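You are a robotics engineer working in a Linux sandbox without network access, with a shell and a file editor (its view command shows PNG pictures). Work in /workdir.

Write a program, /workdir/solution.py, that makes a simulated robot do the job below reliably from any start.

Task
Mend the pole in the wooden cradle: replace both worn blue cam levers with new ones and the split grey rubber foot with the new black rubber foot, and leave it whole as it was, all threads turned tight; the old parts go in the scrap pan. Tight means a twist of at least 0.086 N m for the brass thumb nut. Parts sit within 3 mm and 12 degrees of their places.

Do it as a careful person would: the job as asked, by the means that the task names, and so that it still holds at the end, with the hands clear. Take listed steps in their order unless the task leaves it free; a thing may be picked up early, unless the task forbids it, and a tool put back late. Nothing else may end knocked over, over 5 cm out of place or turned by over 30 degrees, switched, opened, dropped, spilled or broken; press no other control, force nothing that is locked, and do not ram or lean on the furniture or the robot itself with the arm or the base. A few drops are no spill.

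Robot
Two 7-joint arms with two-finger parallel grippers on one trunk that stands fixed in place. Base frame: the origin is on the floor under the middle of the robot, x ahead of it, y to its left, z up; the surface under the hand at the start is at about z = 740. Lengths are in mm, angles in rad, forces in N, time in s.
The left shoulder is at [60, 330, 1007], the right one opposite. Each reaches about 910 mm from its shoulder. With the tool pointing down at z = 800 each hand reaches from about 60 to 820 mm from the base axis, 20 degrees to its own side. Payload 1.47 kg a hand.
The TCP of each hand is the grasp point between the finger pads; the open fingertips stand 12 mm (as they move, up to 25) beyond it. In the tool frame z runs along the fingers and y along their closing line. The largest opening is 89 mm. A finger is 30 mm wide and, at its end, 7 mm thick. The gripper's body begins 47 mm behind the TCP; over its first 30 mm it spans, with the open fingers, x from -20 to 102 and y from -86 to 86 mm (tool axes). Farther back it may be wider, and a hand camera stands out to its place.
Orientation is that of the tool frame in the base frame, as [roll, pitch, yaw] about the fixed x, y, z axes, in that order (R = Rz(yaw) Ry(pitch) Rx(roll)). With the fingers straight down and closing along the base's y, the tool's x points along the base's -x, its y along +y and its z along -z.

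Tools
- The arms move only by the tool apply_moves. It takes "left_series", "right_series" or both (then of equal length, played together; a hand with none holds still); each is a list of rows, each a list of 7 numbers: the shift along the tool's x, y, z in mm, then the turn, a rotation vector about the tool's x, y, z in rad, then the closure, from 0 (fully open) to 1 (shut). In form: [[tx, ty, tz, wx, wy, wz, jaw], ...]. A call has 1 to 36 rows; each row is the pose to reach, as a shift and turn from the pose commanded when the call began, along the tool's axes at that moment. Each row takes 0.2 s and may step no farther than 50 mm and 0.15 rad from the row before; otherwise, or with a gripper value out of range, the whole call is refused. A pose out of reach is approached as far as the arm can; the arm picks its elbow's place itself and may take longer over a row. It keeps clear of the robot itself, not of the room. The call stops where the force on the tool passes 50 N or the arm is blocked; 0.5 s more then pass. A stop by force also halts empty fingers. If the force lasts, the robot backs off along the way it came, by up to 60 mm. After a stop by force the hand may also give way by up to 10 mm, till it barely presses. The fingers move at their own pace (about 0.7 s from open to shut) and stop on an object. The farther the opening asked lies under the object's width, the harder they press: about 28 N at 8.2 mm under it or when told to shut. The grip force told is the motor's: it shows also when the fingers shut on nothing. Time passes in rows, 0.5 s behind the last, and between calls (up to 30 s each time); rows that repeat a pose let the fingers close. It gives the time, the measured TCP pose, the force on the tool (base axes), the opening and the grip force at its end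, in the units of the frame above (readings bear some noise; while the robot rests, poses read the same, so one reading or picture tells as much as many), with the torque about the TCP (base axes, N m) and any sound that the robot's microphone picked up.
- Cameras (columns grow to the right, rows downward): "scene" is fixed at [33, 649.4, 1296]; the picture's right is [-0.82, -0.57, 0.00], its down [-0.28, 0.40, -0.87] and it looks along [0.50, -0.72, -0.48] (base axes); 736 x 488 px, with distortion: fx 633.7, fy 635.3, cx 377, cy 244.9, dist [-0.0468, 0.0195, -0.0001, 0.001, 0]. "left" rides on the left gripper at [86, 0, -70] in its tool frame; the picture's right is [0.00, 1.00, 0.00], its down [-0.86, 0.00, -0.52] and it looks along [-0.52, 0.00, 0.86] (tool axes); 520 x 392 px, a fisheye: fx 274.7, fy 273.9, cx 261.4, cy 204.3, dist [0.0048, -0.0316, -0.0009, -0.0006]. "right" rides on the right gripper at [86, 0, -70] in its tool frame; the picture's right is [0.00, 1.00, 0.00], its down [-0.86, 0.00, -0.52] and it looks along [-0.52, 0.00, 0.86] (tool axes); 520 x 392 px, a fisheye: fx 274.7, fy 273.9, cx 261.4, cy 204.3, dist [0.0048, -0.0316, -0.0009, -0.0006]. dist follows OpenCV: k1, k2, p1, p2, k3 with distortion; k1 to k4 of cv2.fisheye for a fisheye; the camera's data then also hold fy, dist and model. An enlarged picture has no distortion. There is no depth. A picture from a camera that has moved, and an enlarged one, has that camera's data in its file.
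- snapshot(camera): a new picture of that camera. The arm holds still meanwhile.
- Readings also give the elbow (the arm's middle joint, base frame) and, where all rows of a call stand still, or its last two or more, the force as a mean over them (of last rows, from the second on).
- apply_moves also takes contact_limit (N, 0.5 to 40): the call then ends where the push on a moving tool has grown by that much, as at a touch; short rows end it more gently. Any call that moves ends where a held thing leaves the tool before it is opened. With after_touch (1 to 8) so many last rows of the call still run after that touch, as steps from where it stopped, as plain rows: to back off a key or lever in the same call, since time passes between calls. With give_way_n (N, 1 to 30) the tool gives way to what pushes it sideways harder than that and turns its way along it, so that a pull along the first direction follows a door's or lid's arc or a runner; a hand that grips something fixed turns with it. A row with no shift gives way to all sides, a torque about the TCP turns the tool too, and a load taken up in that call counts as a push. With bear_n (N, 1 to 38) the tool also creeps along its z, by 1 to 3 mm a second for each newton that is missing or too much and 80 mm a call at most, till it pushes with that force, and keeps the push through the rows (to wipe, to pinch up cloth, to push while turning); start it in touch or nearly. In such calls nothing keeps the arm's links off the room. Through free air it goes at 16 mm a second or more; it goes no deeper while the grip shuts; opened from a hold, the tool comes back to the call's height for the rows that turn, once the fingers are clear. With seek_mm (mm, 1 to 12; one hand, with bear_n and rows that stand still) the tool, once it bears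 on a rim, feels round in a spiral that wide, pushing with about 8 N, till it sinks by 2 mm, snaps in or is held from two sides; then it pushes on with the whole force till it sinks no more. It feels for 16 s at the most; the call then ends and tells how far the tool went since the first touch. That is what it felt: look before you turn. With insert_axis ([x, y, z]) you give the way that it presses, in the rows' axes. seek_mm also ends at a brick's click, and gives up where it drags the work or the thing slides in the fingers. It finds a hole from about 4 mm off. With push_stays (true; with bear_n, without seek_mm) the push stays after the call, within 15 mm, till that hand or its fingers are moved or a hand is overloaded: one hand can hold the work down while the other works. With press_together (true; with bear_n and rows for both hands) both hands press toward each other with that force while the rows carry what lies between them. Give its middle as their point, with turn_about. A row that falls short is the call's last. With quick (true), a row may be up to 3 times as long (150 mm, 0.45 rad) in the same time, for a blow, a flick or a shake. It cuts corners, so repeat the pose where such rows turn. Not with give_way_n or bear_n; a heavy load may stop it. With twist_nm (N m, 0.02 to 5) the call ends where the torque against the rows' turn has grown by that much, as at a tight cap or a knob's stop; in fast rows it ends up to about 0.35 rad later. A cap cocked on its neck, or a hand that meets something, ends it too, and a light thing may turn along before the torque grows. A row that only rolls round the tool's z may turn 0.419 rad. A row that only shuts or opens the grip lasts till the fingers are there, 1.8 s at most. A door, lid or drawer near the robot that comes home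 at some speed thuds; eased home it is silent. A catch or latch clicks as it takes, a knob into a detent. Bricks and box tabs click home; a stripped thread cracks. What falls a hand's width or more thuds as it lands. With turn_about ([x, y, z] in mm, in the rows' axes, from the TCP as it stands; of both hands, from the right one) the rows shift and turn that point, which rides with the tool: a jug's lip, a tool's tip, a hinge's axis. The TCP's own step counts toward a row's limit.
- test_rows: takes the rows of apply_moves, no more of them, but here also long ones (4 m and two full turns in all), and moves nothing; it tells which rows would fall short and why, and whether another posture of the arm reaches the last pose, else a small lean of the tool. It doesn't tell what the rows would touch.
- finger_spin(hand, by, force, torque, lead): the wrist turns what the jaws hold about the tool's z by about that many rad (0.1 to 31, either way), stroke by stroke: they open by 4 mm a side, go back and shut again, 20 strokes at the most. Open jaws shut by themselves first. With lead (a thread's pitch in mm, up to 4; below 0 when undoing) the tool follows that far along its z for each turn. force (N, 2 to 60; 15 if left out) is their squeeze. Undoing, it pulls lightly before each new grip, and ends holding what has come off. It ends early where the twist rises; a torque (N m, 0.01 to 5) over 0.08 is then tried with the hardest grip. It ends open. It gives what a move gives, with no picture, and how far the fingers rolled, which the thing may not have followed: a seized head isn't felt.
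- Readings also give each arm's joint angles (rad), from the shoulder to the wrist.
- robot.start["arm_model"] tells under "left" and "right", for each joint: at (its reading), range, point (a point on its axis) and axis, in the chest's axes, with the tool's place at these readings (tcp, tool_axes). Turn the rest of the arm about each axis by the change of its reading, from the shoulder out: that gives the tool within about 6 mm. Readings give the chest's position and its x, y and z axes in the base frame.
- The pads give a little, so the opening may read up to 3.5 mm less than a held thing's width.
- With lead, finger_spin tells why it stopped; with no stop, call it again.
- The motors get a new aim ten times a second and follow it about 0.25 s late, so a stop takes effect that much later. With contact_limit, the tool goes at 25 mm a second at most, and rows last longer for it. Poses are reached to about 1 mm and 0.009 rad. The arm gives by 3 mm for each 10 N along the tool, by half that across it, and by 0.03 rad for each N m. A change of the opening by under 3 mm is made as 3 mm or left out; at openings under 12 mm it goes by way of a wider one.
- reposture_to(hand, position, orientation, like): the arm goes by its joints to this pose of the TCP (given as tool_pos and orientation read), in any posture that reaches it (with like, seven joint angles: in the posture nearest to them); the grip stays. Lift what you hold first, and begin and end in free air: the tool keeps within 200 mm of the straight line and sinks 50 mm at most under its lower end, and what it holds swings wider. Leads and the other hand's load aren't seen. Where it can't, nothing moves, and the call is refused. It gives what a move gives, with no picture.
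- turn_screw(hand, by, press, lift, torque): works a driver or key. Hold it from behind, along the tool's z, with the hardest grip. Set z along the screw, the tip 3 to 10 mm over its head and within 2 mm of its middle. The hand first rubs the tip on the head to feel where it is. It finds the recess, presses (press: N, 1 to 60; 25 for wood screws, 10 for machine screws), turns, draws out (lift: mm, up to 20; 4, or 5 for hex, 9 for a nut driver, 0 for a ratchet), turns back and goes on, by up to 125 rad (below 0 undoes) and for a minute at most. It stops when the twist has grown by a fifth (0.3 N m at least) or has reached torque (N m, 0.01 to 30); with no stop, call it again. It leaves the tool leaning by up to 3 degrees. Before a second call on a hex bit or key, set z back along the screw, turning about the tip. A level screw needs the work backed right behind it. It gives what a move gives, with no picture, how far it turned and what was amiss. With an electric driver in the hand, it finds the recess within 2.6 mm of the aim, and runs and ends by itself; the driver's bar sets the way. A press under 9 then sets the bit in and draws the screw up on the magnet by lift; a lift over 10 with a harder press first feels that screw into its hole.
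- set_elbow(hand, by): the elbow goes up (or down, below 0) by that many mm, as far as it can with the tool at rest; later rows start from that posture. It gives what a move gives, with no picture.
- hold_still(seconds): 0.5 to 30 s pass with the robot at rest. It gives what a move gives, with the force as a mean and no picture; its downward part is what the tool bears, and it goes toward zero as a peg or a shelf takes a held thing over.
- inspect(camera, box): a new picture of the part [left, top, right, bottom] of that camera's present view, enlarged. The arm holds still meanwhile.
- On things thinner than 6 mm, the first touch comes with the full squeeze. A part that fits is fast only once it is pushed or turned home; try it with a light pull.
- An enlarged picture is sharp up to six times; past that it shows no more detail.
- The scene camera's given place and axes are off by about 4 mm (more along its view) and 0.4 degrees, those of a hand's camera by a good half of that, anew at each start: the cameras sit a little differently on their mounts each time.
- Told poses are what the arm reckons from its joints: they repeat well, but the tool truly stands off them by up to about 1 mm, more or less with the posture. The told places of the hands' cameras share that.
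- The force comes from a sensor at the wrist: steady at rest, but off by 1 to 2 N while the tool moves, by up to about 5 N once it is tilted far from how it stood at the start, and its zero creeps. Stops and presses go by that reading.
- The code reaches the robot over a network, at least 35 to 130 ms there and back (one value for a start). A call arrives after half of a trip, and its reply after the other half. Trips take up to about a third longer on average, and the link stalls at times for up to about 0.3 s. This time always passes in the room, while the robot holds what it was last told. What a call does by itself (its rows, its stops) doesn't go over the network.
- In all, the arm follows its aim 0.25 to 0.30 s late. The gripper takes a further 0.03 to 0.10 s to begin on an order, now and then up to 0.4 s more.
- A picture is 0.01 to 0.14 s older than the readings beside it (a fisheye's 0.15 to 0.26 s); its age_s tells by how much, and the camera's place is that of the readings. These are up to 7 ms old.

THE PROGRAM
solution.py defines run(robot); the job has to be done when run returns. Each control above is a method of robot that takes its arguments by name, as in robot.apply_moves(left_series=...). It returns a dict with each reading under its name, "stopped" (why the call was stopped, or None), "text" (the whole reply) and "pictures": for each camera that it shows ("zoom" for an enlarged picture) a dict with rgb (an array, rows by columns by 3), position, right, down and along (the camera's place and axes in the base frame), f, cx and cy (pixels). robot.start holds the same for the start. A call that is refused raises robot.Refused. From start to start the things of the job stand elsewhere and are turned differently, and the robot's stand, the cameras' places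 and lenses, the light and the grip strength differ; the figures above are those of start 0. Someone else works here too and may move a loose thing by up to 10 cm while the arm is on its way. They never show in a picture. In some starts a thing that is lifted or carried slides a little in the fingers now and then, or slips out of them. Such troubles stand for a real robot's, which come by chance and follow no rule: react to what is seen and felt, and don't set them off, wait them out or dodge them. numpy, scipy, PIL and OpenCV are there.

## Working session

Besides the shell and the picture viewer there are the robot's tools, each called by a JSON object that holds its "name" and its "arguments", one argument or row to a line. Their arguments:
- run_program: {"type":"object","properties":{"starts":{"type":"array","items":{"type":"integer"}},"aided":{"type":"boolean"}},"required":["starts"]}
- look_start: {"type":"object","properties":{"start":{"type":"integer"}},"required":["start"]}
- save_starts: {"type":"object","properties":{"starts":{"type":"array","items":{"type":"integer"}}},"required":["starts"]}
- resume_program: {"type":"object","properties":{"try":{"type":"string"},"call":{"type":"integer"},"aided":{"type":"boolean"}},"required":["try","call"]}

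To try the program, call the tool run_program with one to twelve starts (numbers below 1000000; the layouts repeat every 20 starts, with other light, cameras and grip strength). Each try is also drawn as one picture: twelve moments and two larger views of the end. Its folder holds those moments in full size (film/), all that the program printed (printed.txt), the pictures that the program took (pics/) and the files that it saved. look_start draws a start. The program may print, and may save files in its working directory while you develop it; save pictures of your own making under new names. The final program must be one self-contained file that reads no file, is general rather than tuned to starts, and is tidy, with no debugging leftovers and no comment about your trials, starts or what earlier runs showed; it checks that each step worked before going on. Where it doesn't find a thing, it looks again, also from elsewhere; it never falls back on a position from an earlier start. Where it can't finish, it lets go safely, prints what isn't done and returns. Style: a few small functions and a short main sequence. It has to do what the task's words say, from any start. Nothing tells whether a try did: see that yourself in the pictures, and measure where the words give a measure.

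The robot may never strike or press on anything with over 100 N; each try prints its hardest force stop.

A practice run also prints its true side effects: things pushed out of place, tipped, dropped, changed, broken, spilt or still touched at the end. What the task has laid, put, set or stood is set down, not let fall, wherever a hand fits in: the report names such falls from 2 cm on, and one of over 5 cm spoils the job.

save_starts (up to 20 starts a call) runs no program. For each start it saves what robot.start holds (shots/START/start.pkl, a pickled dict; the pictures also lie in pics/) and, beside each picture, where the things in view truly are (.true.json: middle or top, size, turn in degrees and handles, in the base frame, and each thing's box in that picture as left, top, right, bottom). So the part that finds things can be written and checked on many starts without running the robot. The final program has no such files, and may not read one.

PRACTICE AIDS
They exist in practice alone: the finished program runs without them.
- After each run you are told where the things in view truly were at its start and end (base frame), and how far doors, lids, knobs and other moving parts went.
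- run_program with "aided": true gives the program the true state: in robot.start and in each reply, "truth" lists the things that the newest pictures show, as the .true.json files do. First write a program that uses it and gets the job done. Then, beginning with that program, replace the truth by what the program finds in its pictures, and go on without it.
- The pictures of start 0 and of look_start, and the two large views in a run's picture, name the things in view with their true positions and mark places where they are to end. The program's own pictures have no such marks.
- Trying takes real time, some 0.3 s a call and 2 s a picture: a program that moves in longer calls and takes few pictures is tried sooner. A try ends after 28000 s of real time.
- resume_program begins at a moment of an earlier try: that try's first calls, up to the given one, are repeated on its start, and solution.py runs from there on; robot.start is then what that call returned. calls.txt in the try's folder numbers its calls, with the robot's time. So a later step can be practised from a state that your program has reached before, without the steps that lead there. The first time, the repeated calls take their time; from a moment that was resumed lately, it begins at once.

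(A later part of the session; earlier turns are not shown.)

View /workdir/tmp/m0.jpg

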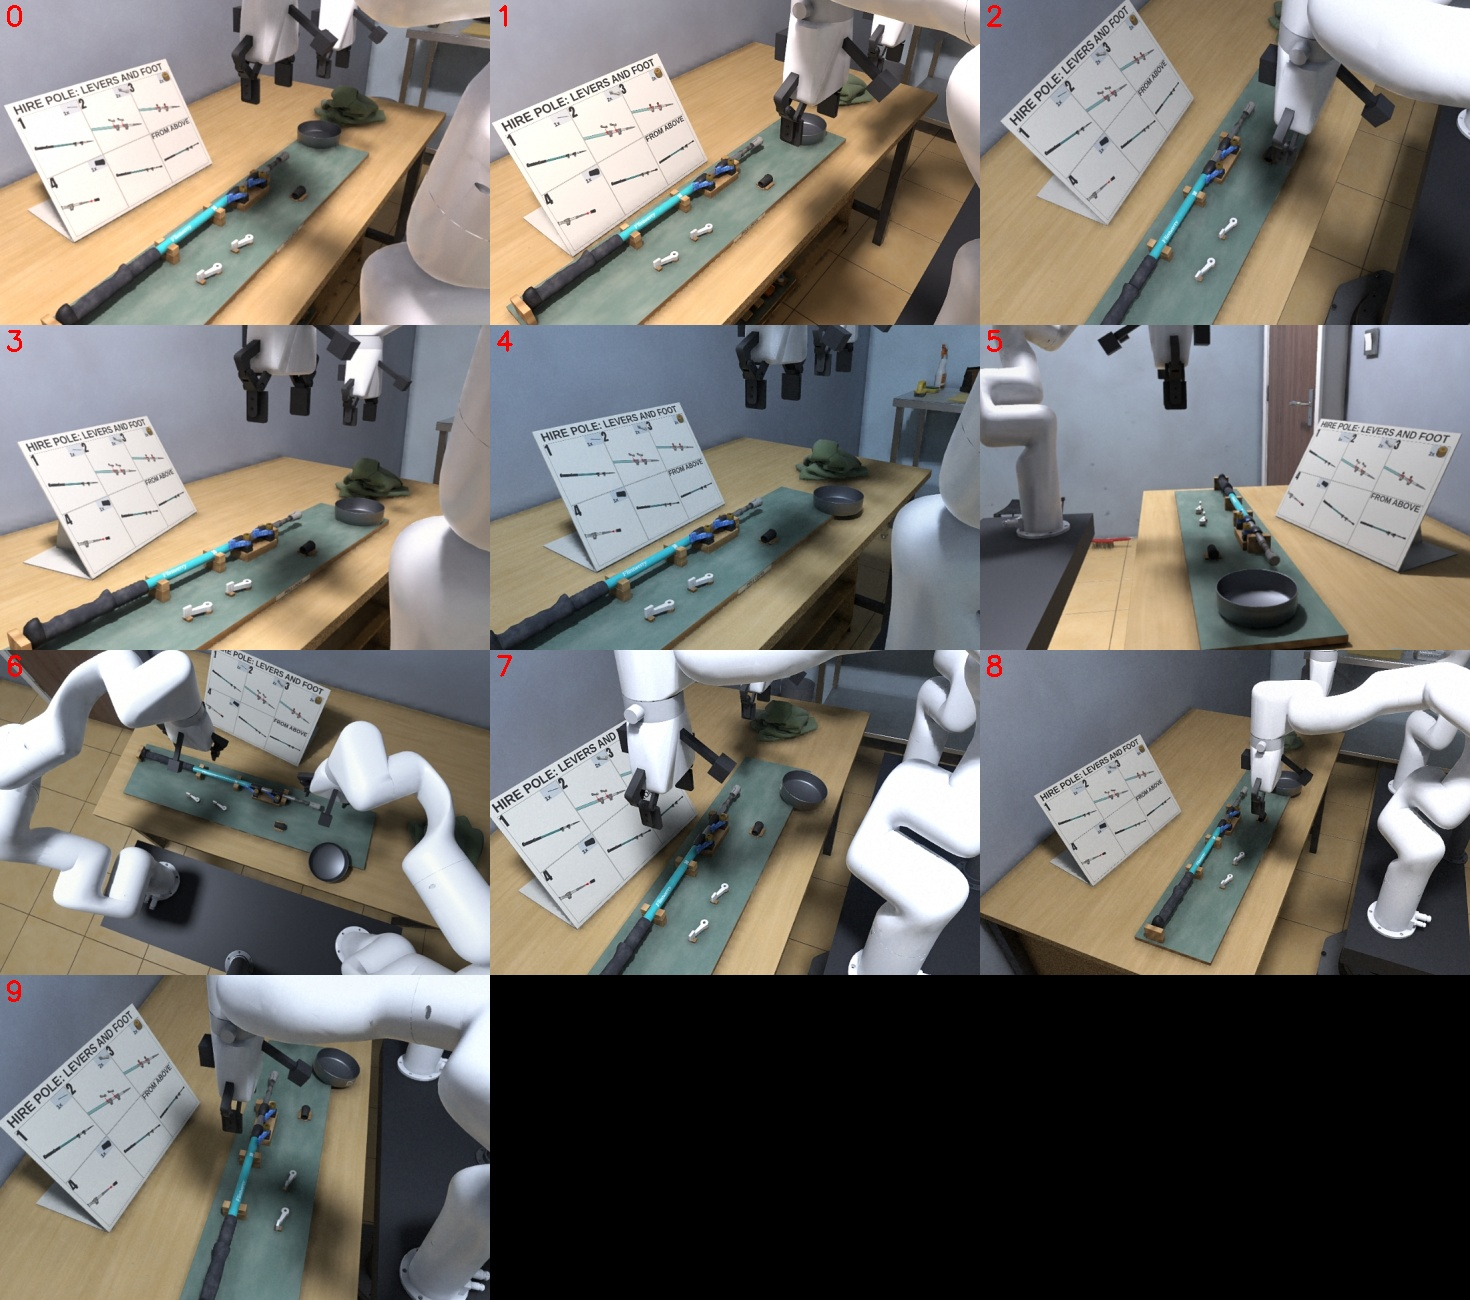

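View /workdir/tmp/m1.jpg

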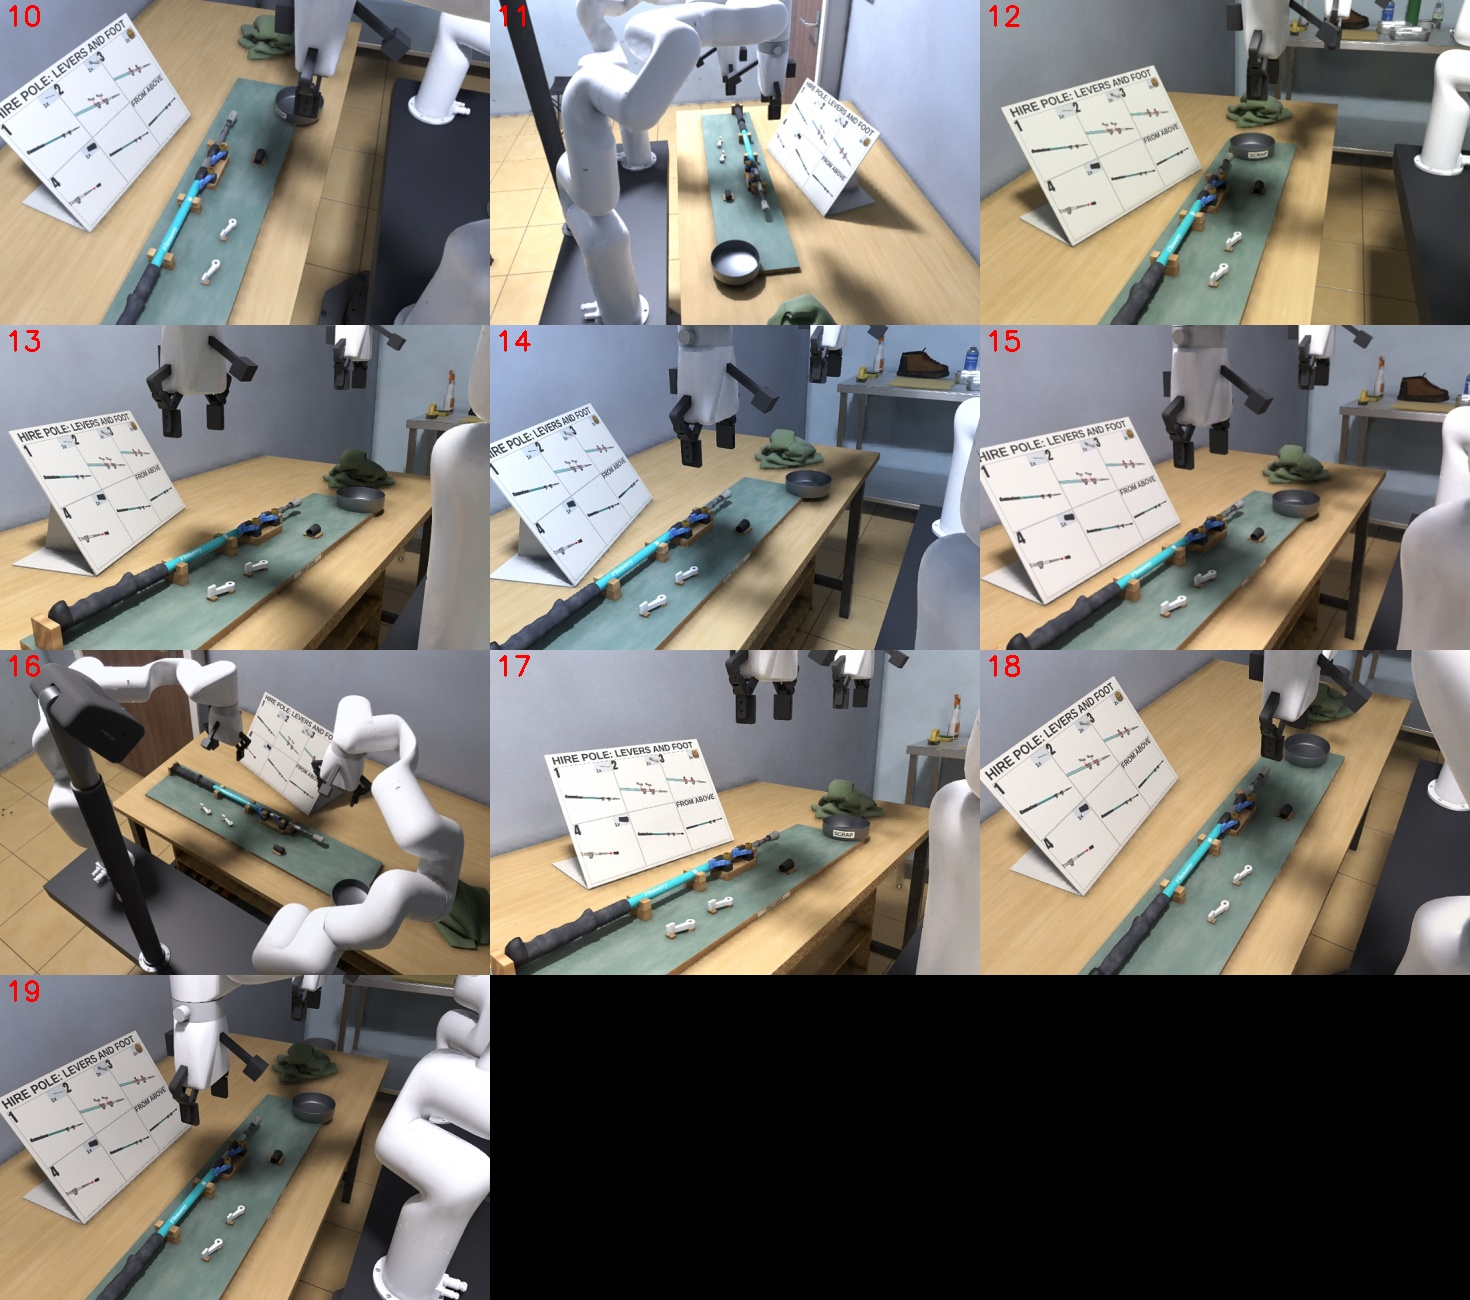

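```bash
cd /workdir; cat > lib0.py <<'EOF'
import numpy as np, cv2
from scipy.spatial.transform import Rotation as Rot

def down(yaw=0.0):
    return Rot.from_euler('z', yaw).as_matrix() @ np.diag([-1.0, 1.0, -1.0])

class Arm:
    def __init__(s, robot, name):
        s.r, s.n = robot, name
        s.last = robot.start
        s.jaw = max(0.0, 1 - robot.start[name + '_opening'] / 89.0)
        if robot.start[name + '_grasp_force'] > 5: s.jaw = 1.0
    @property
    def p(s): return np.array(s.last[s.n + '_tool_pos'], float)
    @property
    def R(s): return Rot.from_euler('xyz', s.last[s.n + '_orientation']).as_matrix()
    def rows(s, p, R, jaw, step, hold):
        d = s.R.T @ (np.array(p, float) - s.p)
        w = Rot.from_matrix(s.R.T @ R).as_rotvec()
        n = int(max(1, np.ceil(np.linalg.norm(d) / step), np.ceil(np.linalg.norm(w) / 0.14)))
        return [[*(d * k / n), *(w * k / n), jaw] for k in list(range(1, n + 1)) + [n] * hold]
    def go(s, p=None, R=None, jaw=None, step=40, hold=0, **kw):
        if jaw is not None: s.jaw = jaw
        rows = s.rows(s.p if p is None else p, s.R if R is None else R, s.jaw, step, hold)
        rows = [[float(v) for v in r] for r in rows]
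        s.last = s.r.apply_moves(**{s.n + '_series': rows}, **kw)
        s.show('go')
        return s.last
    def show(s, tag):
        l = s.last; n = s.n
        print(tag, n, 't', l['t'], l[n + '_tool_pos'], l[n + '_orientation'], 'F', l[n + '_ft_force'], 'T', l[n + '_wrist_torque'], 'open', l[n + '_opening'], l[n + '_grasp_force'], 'stop', l['stopped'], list(l.get('pictures', {})))

def project(pic, P):
    P = np.atleast_2d(P) - pic['position']
    c = np.stack([P @ pic['right'], P @ pic['down'], P @ pic['along']], 1)
    x, y = c[:, 0] / c[:, 2], c[:, 1] / c[:, 2]
    r = np.hypot(x, y) + 1e-12
    if pic.get('model') == 'fisheye':
        t = np.arctan(r); k = pic['dist']
        sc = t * (1 + k[0] * t**2 + k[1] * t**4 + k[2] * t**6 + k[3] * t**8) / r
    elif pic.get('model') == 'radial':
        k = pic['dist']; sc = 1 + k[0] * r**2 + k[1] * r**4
    else: sc = 1
    return np.stack([pic['cx'] + pic['f'] * x * sc, pic['cy'] + pic.get('fy', pic['f']) * y * sc], 1)

def zoom(robot, cam, pic, P, half):
    u, v = project(pic, P)[0]
    return robot.inspect(camera=cam, box=[int(u - half * 4 / 3), int(v - half), int(u + half * 4 / 3), int(v + half)])
EOF
cat lib0.py > solution.py; cat >> solution.py <<'EOF'

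def run(robot):
    print(robot.start.get('truth'))
    robot.inspect(camera='scene', box=[0, 85, 200, 240])
    robot.inspect(camera='scene', box=[120, 85, 320, 240])
    robot.inspect(camera='scene', box=[50, 220, 250, 370])
    r = robot.inspect(camera='scene', box=[325, 215, 475, 325])
    print(r['text'])
    print({k: v for k, v in r['pictures']['zoom'].items() if k != 'rgb'}, r['pictures']['zoom']['rgb'].shape)
    L, R = Arm(robot, 'left'), Arm(robot, 'right')
    L.go([380, 350, 1050], down())
    print(L.last['text'])
    R.go([486, -20, 870], down())
    pic = robot.snapshot(camera='right')['pictures']['right']
    zoom(robot, 'right', pic, [486, 25, 800], 60)
    zoom(robot, 'right', pic, [486, -55, 800], 60)
    zoom(robot, 'right', pic, [408, -90, 770], 60)
    R.go([500, -170, 850], down())
    pic = robot.snapshot(camera='right')['pictures']['right']
    zoom(robot, 'right', pic, [508, -170, 787], 70)
    L.go([410, 180, 850], down())
    pic = robot.snapshot(camera='left')['pictures']['left']
    zoom(robot, 'left', pic, [410, 228, 770], 60)
    zoom(robot, 'left', pic, [410, 128, 770], 60)
    L.go([380, 350, 1050], down())
    # low view
    Rt = Rot.from_euler('y', -0.6).as_matrix() @ down()
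    R.go([440, -20, 900], down())
    R.go([450, -20, 850], Rt)
    pic = robot.snapshot(camera='right')['pictures']['right']
    zoom(robot, 'right', pic, [486, 25, 800], 60)
    zoom(robot, 'right', pic, [486, -50, 800], 60)
EOF
```

```text
(no output)
```

{"name": "run_program", "arguments": {
  "starts": [0],
  "aided": true
}}

```text
start 0: the program ran to its end; ended at 16 s after 23 calls; force stops 0; side effects: none; picture: runs/002_start0/film.png
truly, at the start (base frame, mm): white cam lever middle [410.0, 228.0, 770.0], turned -90.0 degrees; white cam lever middle [410.0, 128.0, 770.0], turned -90.0 degrees; brass thumb nut middle [486.0, 20.0, 805.0], turned -90.0 degrees; brass thumb nut middle [486.0, -55.0, 805.0], turned -90.0 degrees; black rubber foot middle [408.0, -90.0, 767.0], turned -90.0 degrees; worn blue cam lever middle [488.0, 38.0, 799.0], turned -90.0 degrees; worn blue cam lever middle [488.0, -37.0, 799.0], turned -90.0 degrees; split grey rubber foot middle [508.0, -184.0, 787.0], turned 180.0 degrees; scrap pan middle [507.0, -390.0, 773.0], turned 86.0 degrees; teal hire pole middle [500.0, 135.0, 793.0], turned -90.0 degrees; pole service board middle [458.0, 40.0, 769.0], turned -90.0 degrees
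truly, at the end (base frame, mm): white cam lever middle [410.0, 228.0, 770.0], turned -90.0 degrees; white cam lever middle [410.0, 128.0, 770.0], turned -90.0 degrees; brass thumb nut middle [486.0, 20.0, 805.0], turned -90.0 degrees; brass thumb nut middle [486.0, -55.0, 805.0], turned -90.0 degrees; black rubber foot middle [408.0, -90.0, 767.0], turned -90.0 degrees; worn blue cam lever middle [488.0, 38.0, 799.0], turned -90.0 degrees; worn blue cam lever middle [488.0, -37.0, 799.0], turned -90.0 degrees; split grey rubber foot middle [508.0, -184.0, 787.0], turned 180.0 degrees; scrap pan middle [507.0, -390.0, 773.0], turned 86.0 degrees; pole service board middle [458.0, 40.0, 769.0], turned -90.0 degrees; teal hire pole middle [500.0, 135.0, 793.0], turned -90.0 degrees; pole leaflet middle [794.0, 89.0, 873.0], turned -93.0 degrees
': [508.0, -184.0, 787.0], 'size': [23.0, 23.0, 36.0], 'yaw': 180.0, 'tilt': 90, 'foot_top_z': [775.0, 798.0]}, {'name': 'scrap pan', 'centre': [507.0, -390.0, 773.0], 'size': [128.0, 128.0, 36.0], 'yaw': 86.0, 'tilt': 0, 'foot_top_z': [755.0, 791.0]}, {'name': 'teal hire pole', 'centre': [500.0, 135.0, 793.0], 'size': [650.0, 47.0, 44.0], 'yaw': -90.0, 'tilt': 0, 'foot_top_z': [771.0, 815.0]}, {'name': 'pole service board', 'centre': [458.0, 40.0, 769.0], 'size': [880.0, 210.0, 59.0], 'yaw': -90.0, 'tilt': 0, 'foot_top_z': [740.0, 799.0]}]
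4.43 times; it has an f, cx and cy of its own
{'position': array([  33. ,  649.4, 1296. ]), 'right': array([-0.8213, -0.5705,  0.    ]), 'down': array([-0.2765,  0.3981, -0.8747]), 'along': array([ 0.499 , -0.7184, -0.4847]), 'f': 2806.7, 'cx': 265.9, 'cy': 132.0, 'age_s': 0.118} (486, 736, 3)
go left t 3.0 [380.1, 349.1, 1049.5] [3.141, 0.0, -3.142] F [-0.2, -0.1, -0.2] T [0.02, -0.02, 0.0] open 88.9 0.0 stop None []
t: 3.0
left_tool_pos: [380.1, 349.1, 1049.5]
left_orientation: [3.141, 0.0, -3.142]
left_ft_force: [-0.2, -0.1, -0.2]
left_wrist_torque: [0.02, -0.02, 0.0]
left_opening: 88.9
left_grasp_force: 0.0
left_joint angles: [0.654, -0.653, -0.525, 2.292, -0.312, 1.442, -2.876]
left_elbow: [-37.1, 437.0, 1266.9]
right_tool_pos: [407.7, -219.0, 1030.1]
right_orientation: [-3.141, 0.0, 3.14]
right_ft_force: [0.0, -0.2, -0.1]
right_wrist_torque: [0.03, 0.0, 0.0]
right_opening: 88.9
right_grasp_force: 0.0
right_joint angles: [1.372, -0.632, -0.824, 2.215, -0.454, 1.405, -2.405]
right_elbow: [69.0, -479.0, 1265.1]
left joints allow a turn about the tool's z of: [1.222, -6.283]
chest position: [-0.1, 0.1, 1007.0]
chest axes: [[1.0, 0.0, 0.0], [0.0, 1.0, 0.0], [0.0, 0.0, 1.0]]
go right t 5.0 [486.8, -19.9, 869.8] [-3.14, -0.002, 3.138] F [0.4, -0.7, 0.1] T [0.1, 0.05, 0.01] open 88.9 0.0 stop None []
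go right t 6.7 [499.7, -170.4, 850.1] [-3.142, 0.002, 3.142] F [0.1, -0.4, 0.0] T [0.06, 0.02, -0.01] open 88.9 0.0 stop None []
go left t 9.5 [410.4, 180.5, 850.2] [3.141, 0.0, -3.142] F [0.1, 0.1, 0.2] T [0.0, 0.02, 0.0] open 88.9 0.1 stop None []
go left t 11.6 [378.9, 350.4, 1049.5] [-3.14, 0.002, -3.142] F [-0.1, -0.1, -0.2] T [0.01, 0.0, -0.01] open 88.9 0.0 stop None []
go right t 14.0 [440.1, -20.7, 899.9] [-3.142, 0.0, -3.14] F [0.0, -0.2, 0.0] T [0.02, 0.01, 0.0] open 88.9 0.2 stop None []
go right t 15.7 [450.1, -19.8, 850.6] [-3.138, 0.601, -3.138] F [0.0, 0.0, -0.2] T [0.01, 0.0, 0.02] open 88.9 0.1 stop None []
```

```bash
cd /workdir; ls -R runs/002_start0; cat runs/002_start0/calls.txt | cut -c1-200; head -c 3000 runs/002_start0/printed.txt
```

```text
runs/002_start0:
calls.txt
film
film.png
pics
printed.txt
solution.py

runs/002_start0/film:
00_0s.png
01_0s.png
02_5s.png
03_5s.png
04_5s.png
05_5s.png
06_12s.png
07_12s.png
08_12s.png
09_12s.png
10_16s.png
11_16s.png

runs/002_start0/pics:
000_left.json
000_left.png
000_right.json
000_right.png
000_scene.json
000_scene.png
001_zoom.json
001_zoom.png
002_zoom.json
002_zoom.png
003_zoom.json
003_zoom.png
004_zoom.json
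004_zoom.png
007_right.json
007_right.png
008_zoom.json
008_zoom.png
010_zoom.json
010_zoom.png
011_zoom.json
011_zoom.png
013_right.json
013_right.png
014_zoom.json
014_zoom.png
016_left.json
016_left.png
017_zoom.json
017_zoom.png
018_zoom.json
018_zoom.png
023_right.json
023_right.png
024_zoom.json
024_zoom.png
025_zoom.json
025_zoom.png
1 0.1 s inspect
2 0.1 s inspect
3 0.2 s inspect
4 0.2 s inspect
5 3.0 s apply_moves
6 5.0 s apply_moves
7 5.0 s snapshot
8 5.0 s inspect
9 5.1 s inspect
10 5.1 s inspect
11 6.7 s apply_moves
12 6.7 s snapshot
13 6.8 s inspect
14 9.5 s apply_moves
15 9.6 s snapshot
16 9.6 s inspect
17 9.7 s inspect
18 11.6 s apply_moves
19 14.0 s apply_moves
20 15.7 s apply_moves
21 15.8 s snapshot
22 15.8 s inspect
23 15.9 s inspect
[{'name': 'white cam lever', 'centre': [410.0, 228.0, 770.0], 'size': [52.0, 20.0, 18.0], 'yaw': -90.0, 'tilt': 0, 'foot_top_z': [761.0, 779.0]}, {'name': 'white cam lever', 'centre': [410.0, 128.0, 770.0], 'size': [52.0, 20.0, 18.0], 'yaw': -90.0, 'tilt': 0, 'foot_top_z': [761.0, 779.0]}, {'name': 'brass thumb nut', 'centre': [486.0, 20.0, 805.0], 'size': [16.0, 15.0, 12.0], 'yaw': -90.0, 'tilt': 0, 'foot_top_z': [799.0, 811.0]}, {'name': 'brass thumb nut', 'centre': [486.0, -55.0, 805.0], 'size': [16.0, 15.0, 12.0], 'yaw': -90.0, 'tilt': 0, 'foot_top_z': [799.0, 811.0]}, {'name': 'black rubber foot', 'centre': [408.0, -90.0, 767.0], 'size': [23.0, 23.0, 36.0], 'yaw': -90.0, 'tilt': 90, 'foot_top_z': [755.0, 778.0]}, {'name': 'worn blue cam lever', 'centre': [488.0, 38.0, 799.0], 'size': [52.0, 20.0, 18.0], 'yaw': -90.0, 'tilt': 0, 'foot_top_z': [790.0, 808.0]}, {'name': 'worn blue cam lever', 'centre': [488.0, -37.0, 799.0], 'size': [52.0, 20.0, 18.0], 'yaw': -90.0, 'tilt': 0, 'foot_top_z': [790.0, 808.0]}, {'name': 'split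 grey rubber foot', 'centre': [508.0, -184.0, 787.0], 'size': [23.0, 23.0, 36.0], 'yaw': 180.0, 'tilt': 90, 'foot_top_z': [775.0, 798.0]}, {'name': 'scrap pan', 'centre': [507.0, -390.0, 773.0], 'size': [128.0, 128.0, 36.0], 'yaw': 86.0, 'tilt': 0, 'foot_top_z': [755.0, 791.0]}, {'name': 'teal hire pole', 'centre': [500.0, 135.0, 793.0], 'size': [650.0, 47.0, 44.0], 'yaw': -90.0, 'tilt': 0, 'foot_top_z': [771.0, 815.0]}, {'name': 'pole service board', 'centre': [458.0, 40.0, 769.0], 'size': [880.0, 210.0, 59.0], 'yaw': -90.0, 'tilt': 0, 'foot_top_z': [740.0, 799.0]}]
4.43 times; it has an f, cx and cy of its own
{'position': array([  33. ,  649.4, 1296. ]), 'right': array([-0.8213, -0.5705,  0.    ]), 'down': array([-0.2765,  0.3981, -0.8747]), 'along': array([ 0.499 , -0.7184, -0.4847]), 'f': 2806.7, 'cx': 265.9, 'cy': 132.0, 'age_s': 0.118} (486, 736, 3)
go left t 3.0 [380.1, 349.1, 1049.5] [3.141, 0.0, -3.142] F [-0.2, -0.1, -0.2] T [0.02, -0.02, 0.0] open 88.9 0.0 stop None []
t: 3.0
left_tool_pos: [380.1, 349.1, 1049.5]
left_orientation: [3.141, 0.0, -3.142]
left_ft_force: [-0.2, -0.1, -0.2]
left_wrist_torque: [0.02, -0.02, 0.0]
left_opening: 88.9
left_grasp_force: 0.0
left_joint angles: [0.654, -0.653, -0.525, 2.292, -0.312, 1.442, -2.876]
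left_elbow: [-37.1, 437.0, 1266.9]
right_tool_pos: [407.7, -219.0, 1030.1]
right_orientation: [-3.141, 0.0, 3.14]
right_ft_force: [0.0, -0.2, -0.1]
right_wrist_torque: [0.03, 0.0, 0.0]
right_opening: 88.9
right_grasp_force: 0.0
right_joint angles: [1.372, -0.632, -0.824, 2.215, -0.454, 1.405, -2.405]
right_elbow: [69.0, -479.0, 1265.1]
left joints allow a turn about the tool's z of: [1.222, -6.283]
chest position: [-0.1, 0.1, 1007.0]
chest axes: [[1.0, 0.0, 0.0], [0.0, 1.0, 0.0], [0.0, 0.0, 1.0]]
go right t 5.0 [486.8, -19.9, 869.8] [-3.14, -0.002, 3.138] F [0.4, -0.7, 0.1] T [0.1, 0.05, 0.01] open 88.9 0.0 stop None []
go right t 6.7 [499.7, -170.4, 850.1] [-3.142, 0.002, 3.142] F [0.
```

```bash
cd /workdir; cat > mont.py <<'EOF'
import sys, cv2, numpy as np
def mont(files, out, cols=2, w=None):
    ims=[cv2.imread(f) if isinstance(f,str) else f for f in files]
    w=w or max(i.shape[1] for i in ims)
    ims=[cv2.resize(i,(w,int(i.shape[0]*w/i.shape[1])),interpolation=cv2.INTER_AREA if i.shape[1]>w else cv2.INTER_CUBIC) for i in ims]
    h=max(i.shape[0] for i in ims)
    ims=[np.vstack([i,np.zeros((h-i.shape[0],w,3),np.uint8)]) for i in ims]
    for i,f in zip(ims,files):
        if isinstance(f,str): cv2.putText(i,f.split('/')[-1][:-4],(3,14),0,0.45,(0,0,255),1)
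    while len(ims)%cols: ims.append(ims[0]*0)
    cv2.imwrite(out,np.vstack([np.hstack(ims[r:r+cols]) for r in range(0,len(ims),cols)]),[cv2.IMWRITE_JPEG_QUALITY,92] if out.endswith('jpg') else [])
if __name__=='__main__':
    mont(sys.argv[4:],sys.argv[1],int(sys.argv[2]),int(sys.argv[3]) or None)
EOF
P=runs/002_start0/pics; python3 mont.py tmp/a.jpg 2 0 $P/00[1-4]_zoom.png; python3 mont.py tmp/b.jpg 3 0 $P/00[78]*.png $P/01*.png $P/02*.png
```

```text
(no output)
```

View /workdir/tmp/a.jpg

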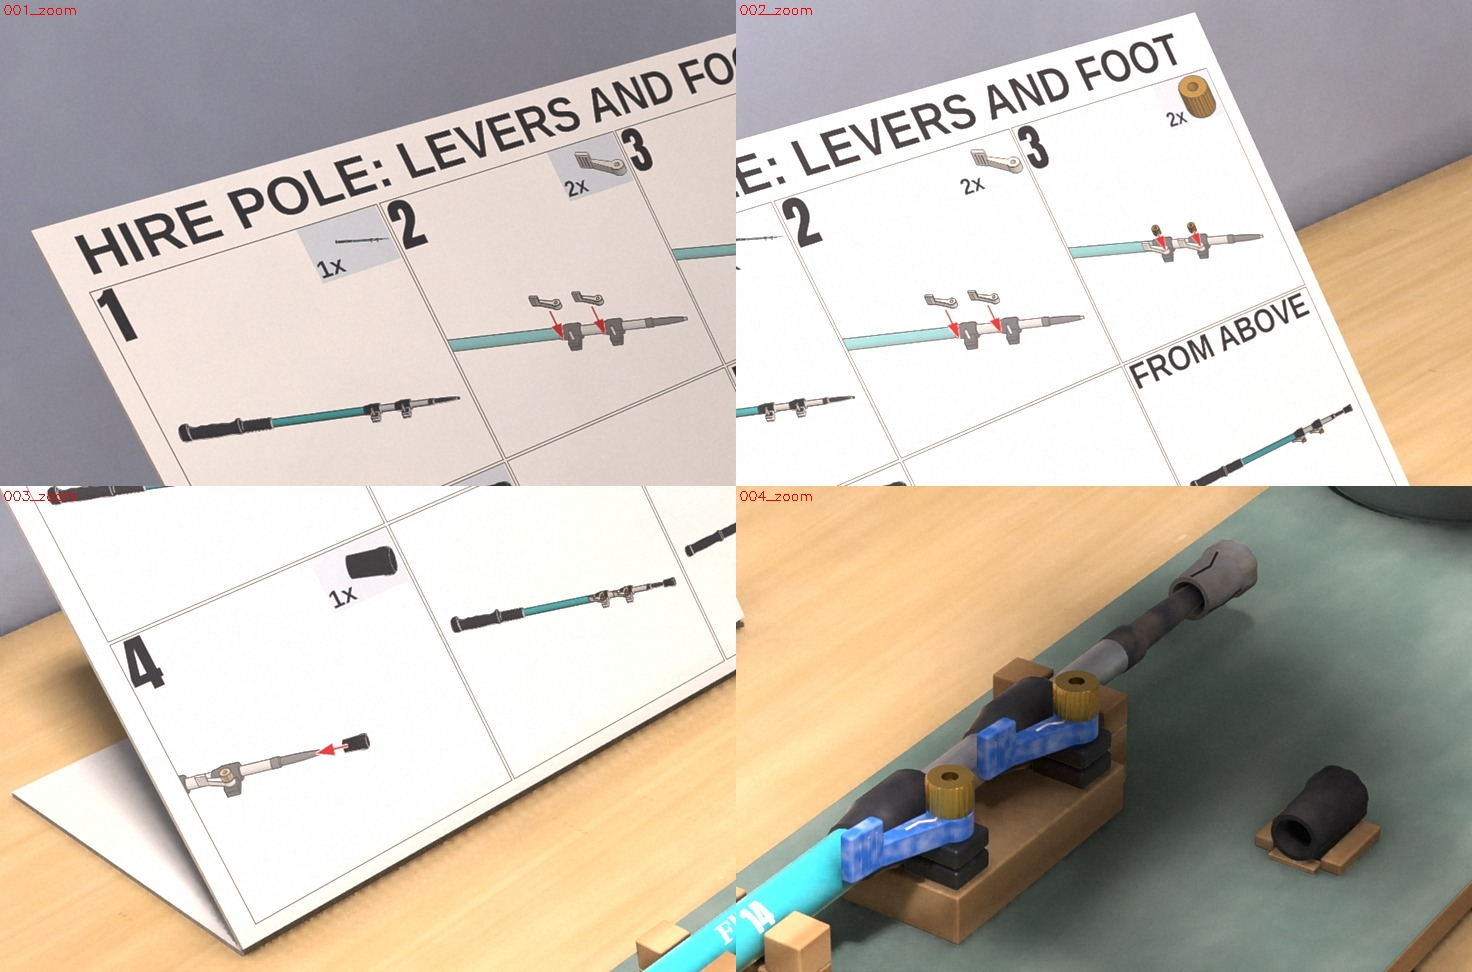

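View /workdir/tmp/b.jpg

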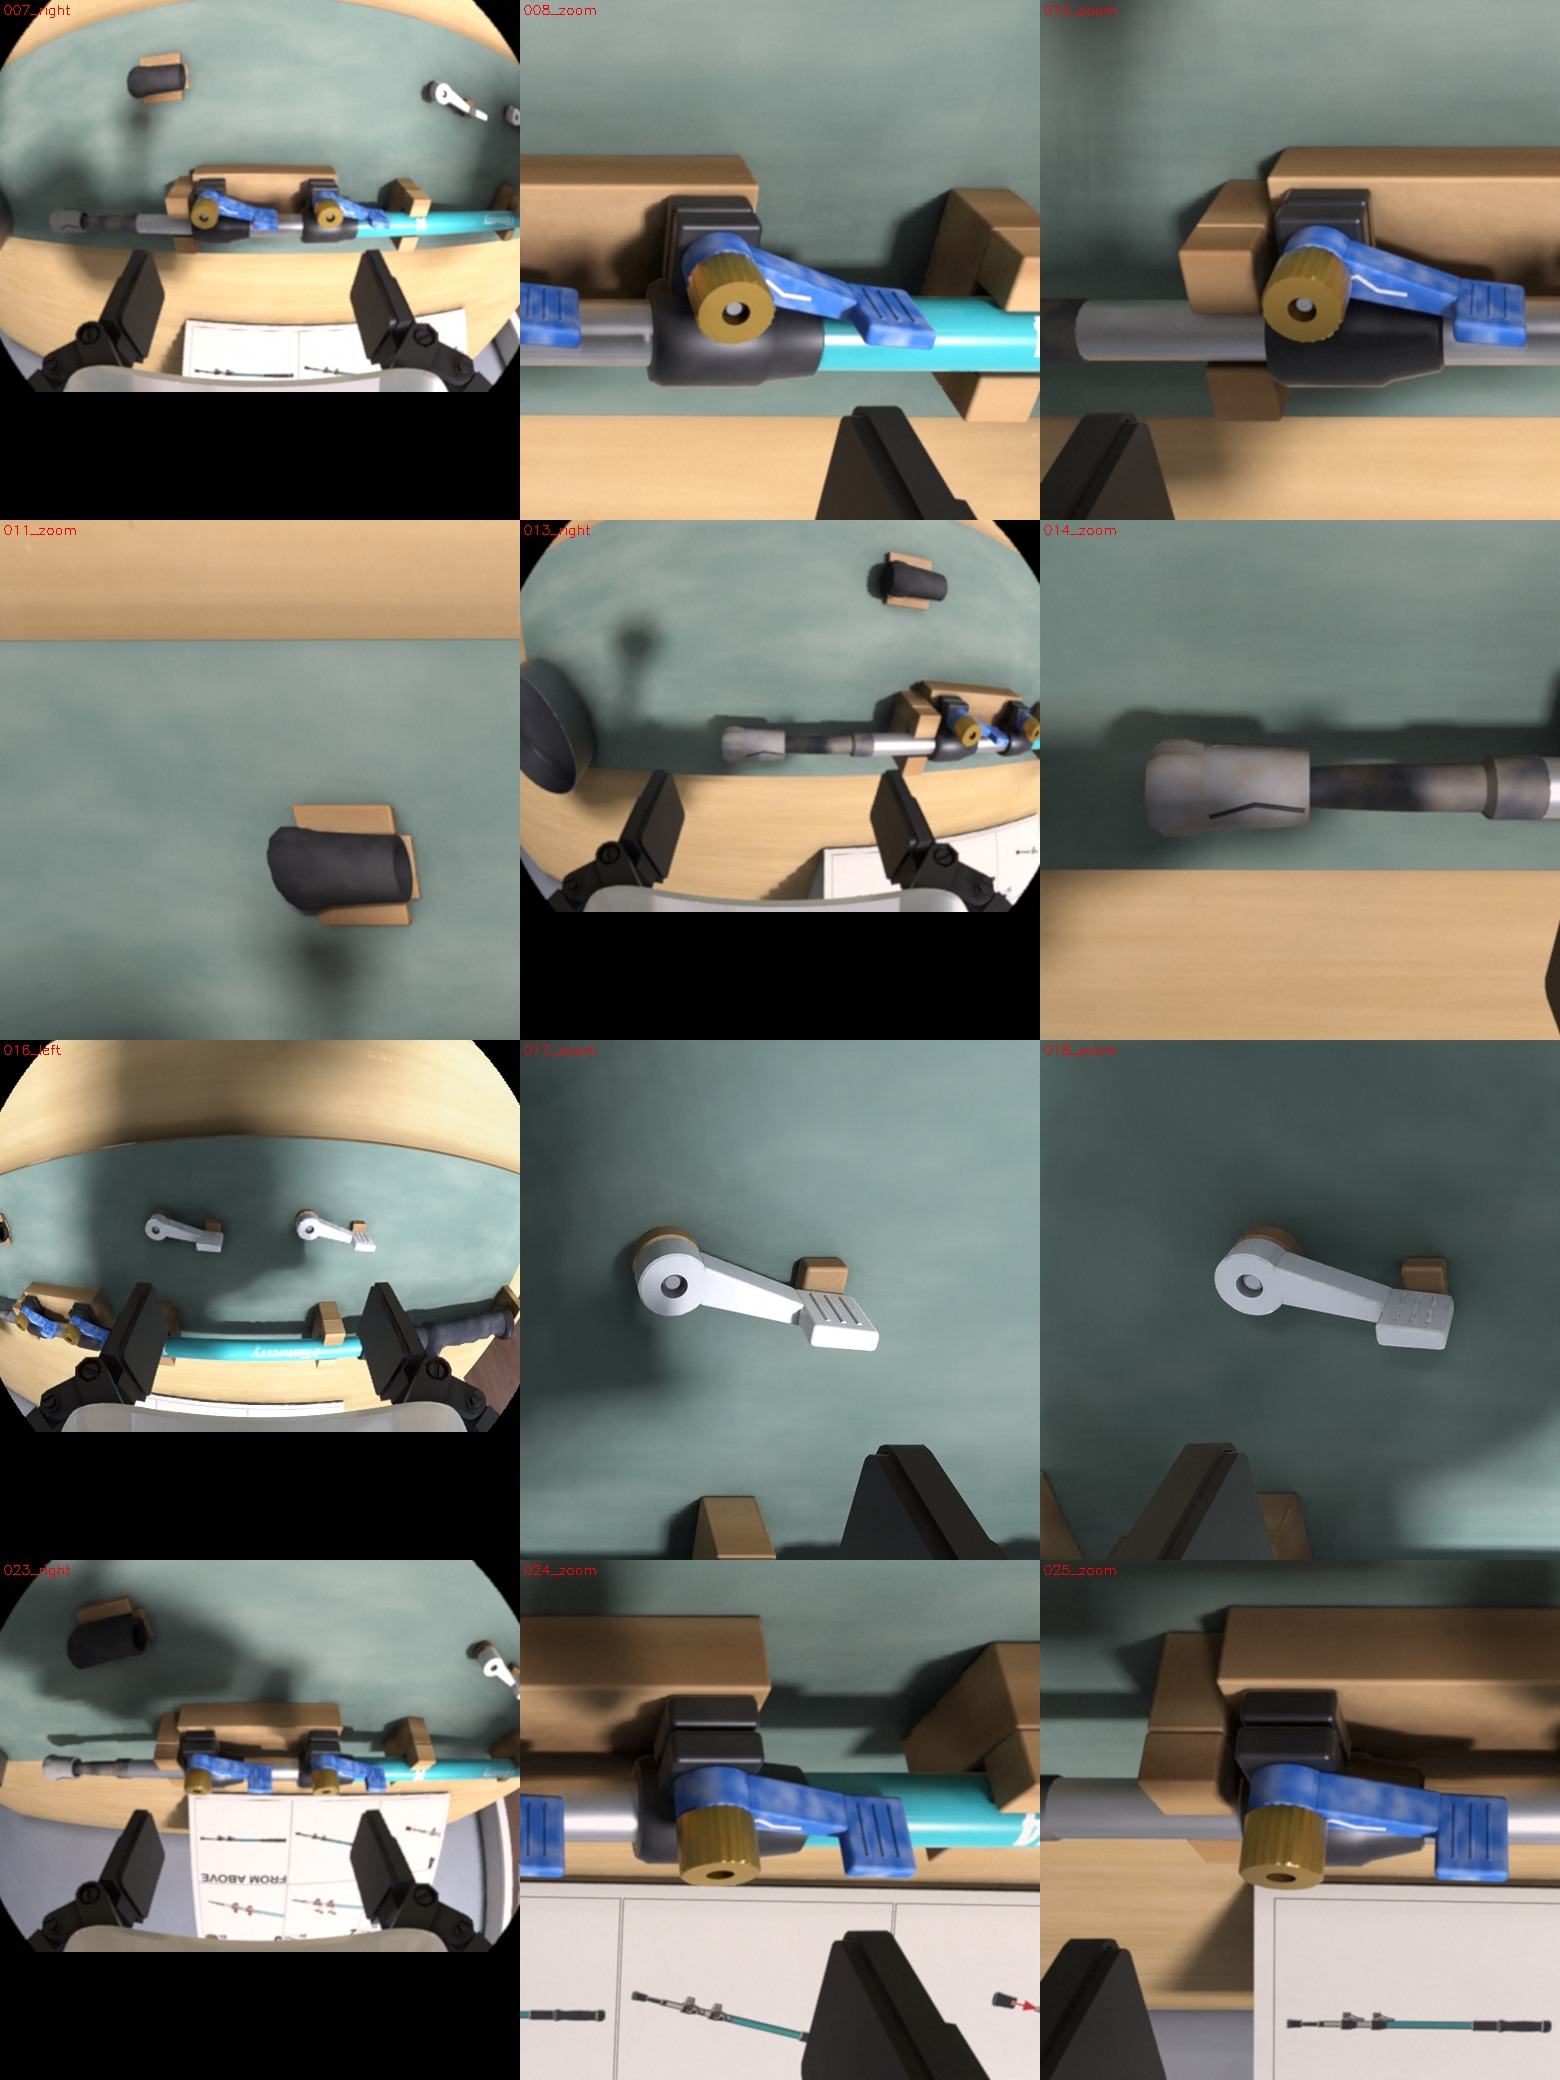

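```bash
cd /workdir; cat lib0.py > solution.py; cat >> solution.py <<'EOF'

def run(robot):
    L, R = Arm(robot, 'left'), Arm(robot, 'right')
    R.go([380, -330, 1000], down())
    # fingertip height against the opening
    L.go([410, 20, 830], down())
    for op in [89, 40, 24, 15, 5]:
        L.go([410, 20, 790], down(), jaw=1 - op / 89, hold=3)
        L.go([410, 20, 755], down(), step=2, contact_limit=3)
        print(L.last['text'][-400:] if op == 89 else '')
        L.go([410, 20, 790], down())
    L.go([410, 20, 870], down(), jaw=1 - 30 / 89)
    L.go([486, 20, 870], down())
    pic = robot.snapshot(camera='left')['pictures']['left']
    for k in range(3):
        L.go([486, 20, 845], down())
    L.go([486, 20, 828], down(), step=5, contact_limit=4)
    pic = robot.snapshot(camera='left')['pictures']['left']
    zoom(robot, 'left', pic, [486, 20, 805], 70)
    robot.inspect(camera='scene', box=[325, 230, 445, 320])
    L.last = robot.finger_spin(hand='left', by=-6, lead=-0.8, force=20)
    print(L.last['text'])
    pic = robot.snapshot(camera='left')['pictures']['left']
    zoom(robot, 'left', pic, [486, 20, 805], 70)
    print(robot.inspect(camera='scene', box=[325, 230, 445, 320])['truth'])
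    L.last = robot.finger_spin(hand='left', by=-31, lead=-0.8, force=20)
    print(L.last['text'])
    pic = robot.snapshot(camera='left')['pictures']['left']
    zoom(robot, 'left', pic, [486, 20, 805], 70)
    print(robot.inspect(camera='scene', box=[325, 230, 445, 320])['truth'])
EOF
```

```text
(no output)
```

{"name": "run_program", "arguments": {
  "starts": [0],
  "aided": true
}}

```text
start 0: the program ran to its end; ended at 101 s after 35 calls; force stops 0; side effects: brass nut is still touched; picture: runs/003_start0/film.png
truly, at the start (base frame, mm): white cam lever middle [410.0, 228.0, 770.0], turned -90.0 degrees; white cam lever middle [410.0, 128.0, 770.0], turned -90.0 degrees; brass thumb nut middle [486.0, 20.0, 805.0], turned -90.0 degrees; brass thumb nut middle [486.0, -55.0, 805.0], turned -90.0 degrees; black rubber foot middle [408.0, -90.0, 767.0], turned -90.0 degrees; worn blue cam lever middle [488.0, 38.0, 799.0], turned -90.0 degrees; worn blue cam lever middle [488.0, -37.0, 799.0], turned -90.0 degrees; split grey rubber foot middle [508.0, -184.0, 787.0], turned 180.0 degrees; scrap pan middle [507.0, -390.0, 773.0], turned 86.0 degrees; teal hire pole middle [500.0, 135.0, 793.0], turned -90.0 degrees; pole service board middle [458.0, 40.0, 769.0], turned -90.0 degrees
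truly, at the end (base frame, mm): white cam lever middle [410.0, 228.0, 770.0], turned -90.0 degrees; white cam lever middle [410.0, 128.0, 770.0], turned -90.0 degrees; brass thumb nut middle [486.0, 20.0, 814.0], turned 45.0 degrees; brass thumb nut middle [486.0, -55.0, 814.0], turned -90.0 degrees; black rubber foot middle [408.0, -90.0, 767.0], turned -90.0 degrees; worn blue cam lever middle [488.0, 38.0, 804.0], turned -90.0 degrees; worn blue cam lever middle [488.0, -37.0, 808.0], turned -90.0 degrees; split grey rubber foot middle [508.0, -185.0, 801.0], turned 121.0 degrees; scrap pan middle [507.0, -390.0, 773.0], turned 86.0 degrees; pole service board middle [458.0, 40.0, 769.0], turned -90.0 degrees; teal hire pole middle [500.0, 134.0, 797.0], turned -90.0 degrees; pole leaflet middle [794.0, 89.0, 873.0], turned -93.0 degrees; green hiking shorts middle [529.0, -642.0, 773.0], its own corners (two of the hem, then the upper outer ends) [[482.0, -632.0, 741.0], [487.0, -749.0, 741.0], [596.0, -764.0, 745.0], [622.0, -615.0, 743.0]], the middle of its top edge [551.0, -719.0, 741.0], 19% lying open
, -0.3]
right_wrist_torque: [0.04, -0.02, 0.0]
right_opening: 88.9
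right_grasp_force: 0.0
right_joint angles: [1.131, -0.902, -0.827, 2.396, -0.618, 1.475, -2.532]
right_elbow: [6.2, -534.9, 1215.9]
chest position: [-0.1, 0.1, 1007.0]
chest axes: [[1.0, 0.0, 0.0], [0.0, 1.0, 0.0], [0.0, 0.0, 1.0]]
fingers rolled: -9.25
strokes: 4
stopped: it has come off its thread and is still held
[{'name': 'white cam lever', 'centre': [410.0, 228.0, 770.0], 'size': [52.0, 20.0, 18.0], 'yaw': -90.0, 'tilt': 0, 'foot_top_z': [761.0, 779.0]}, {'name': 'white cam lever', 'centre': [410.0, 128.0, 770.0], 'size': [52.0, 20.0, 18.0], 'yaw': -90.0, 'tilt': 0, 'foot_top_z': [761.0, 779.0]}, {'name': 'brass thumb nut', 'centre': [486.0, 20.0, 814.0], 'size': [16.0, 15.0, 12.0], 'yaw': 45.0, 'tilt': 2, 'foot_top_z': [807.0, 820.0]}, {'name': 'brass thumb nut', 'centre': [486.0, -55.0, 814.0], 'size': [16.0, 15.0, 12.0], 'yaw': -90.0, 'tilt': 2, 'foot_top_z': [808.0, 821.0]}, {'name': 'black rubber foot', 'centre': [408.0, -90.0, 767.0], 'size': [23.0, 23.0, 36.0], 'yaw': -90.0, 'tilt': 90, 'foot_top_z': [755.0, 778.0]}, {'name': 'worn blue cam lever', 'centre': [488.0, 38.0, 804.0], 'size': [52.0, 20.0, 18.0], 'yaw': -90.0, 'tilt': 8, 'foot_top_z': [792.0, 817.0]}, {'name': 'worn blue cam lever', 'centre': [488.0, -37.0, 808.0], 'size': [52.0, 20.0, 18.0], 'yaw': -90.0, 'tilt': 2, 'foot_top_z': [798.0, 818.0]}, {'name': 'split grey rubber foot', 'centre': [508.0, -185.0, 801.0], 'size': [23.0, 23.0, 36.0], 'yaw': 121.0, 'tilt': 88, 'foot_top_z': [789.0, 814.0]}, {'name': 'scrap pan', 'centre': [507.0, -390.0, 773.0], 'size': [128.0, 128.0, 36.0], 'yaw': 86.0, 'tilt': 0, 'foot_top_z': [755.0, 791.0]}, {'name': 'pole service board', 'centre': [458.0, 40.0, 769.0], 'size': [880.0, 210.0, 59.0], 'yaw': -90.0, 'tilt': 0, 'foot_top_z': [740.0, 799.0]}, {'name': 'teal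 hire pole', 'centre': [500.0, 134.0, 797.0], 'size': [650.0, 47.0, 44.0], 'yaw': -90.0, 'tilt': 2, 'foot_top_z': [763.0, 830.0]}, {'name': 'pole leaflet', 'centre': [794.0, 89.0, 873.0], 'size': [420.0, 193.0, 265.0], 'yaw': -93.0, 'tilt': 0, 'foot_top_z': [740.0, 1005.0]}, {'name': 'green hiking shorts', 'centre': [529.0, -642.0, 773.0], 'corners': [[403.0, -673.0, 743.0], [532.0, -777.0, 748.0], [652.0, -702.0, 750.0], [567.0, -518.0, 741.0]], 'top_z': 859.0, 'own_corners': [[482.0, -632.0, 741.0], [487.0, -749.0, 741.0], [596.0, -764.0, 745.0], [622.0, -615.0, 743.0]], 'lies_open': 0.19, 'neck': [551.0, -719.0, 741.0]}]
```

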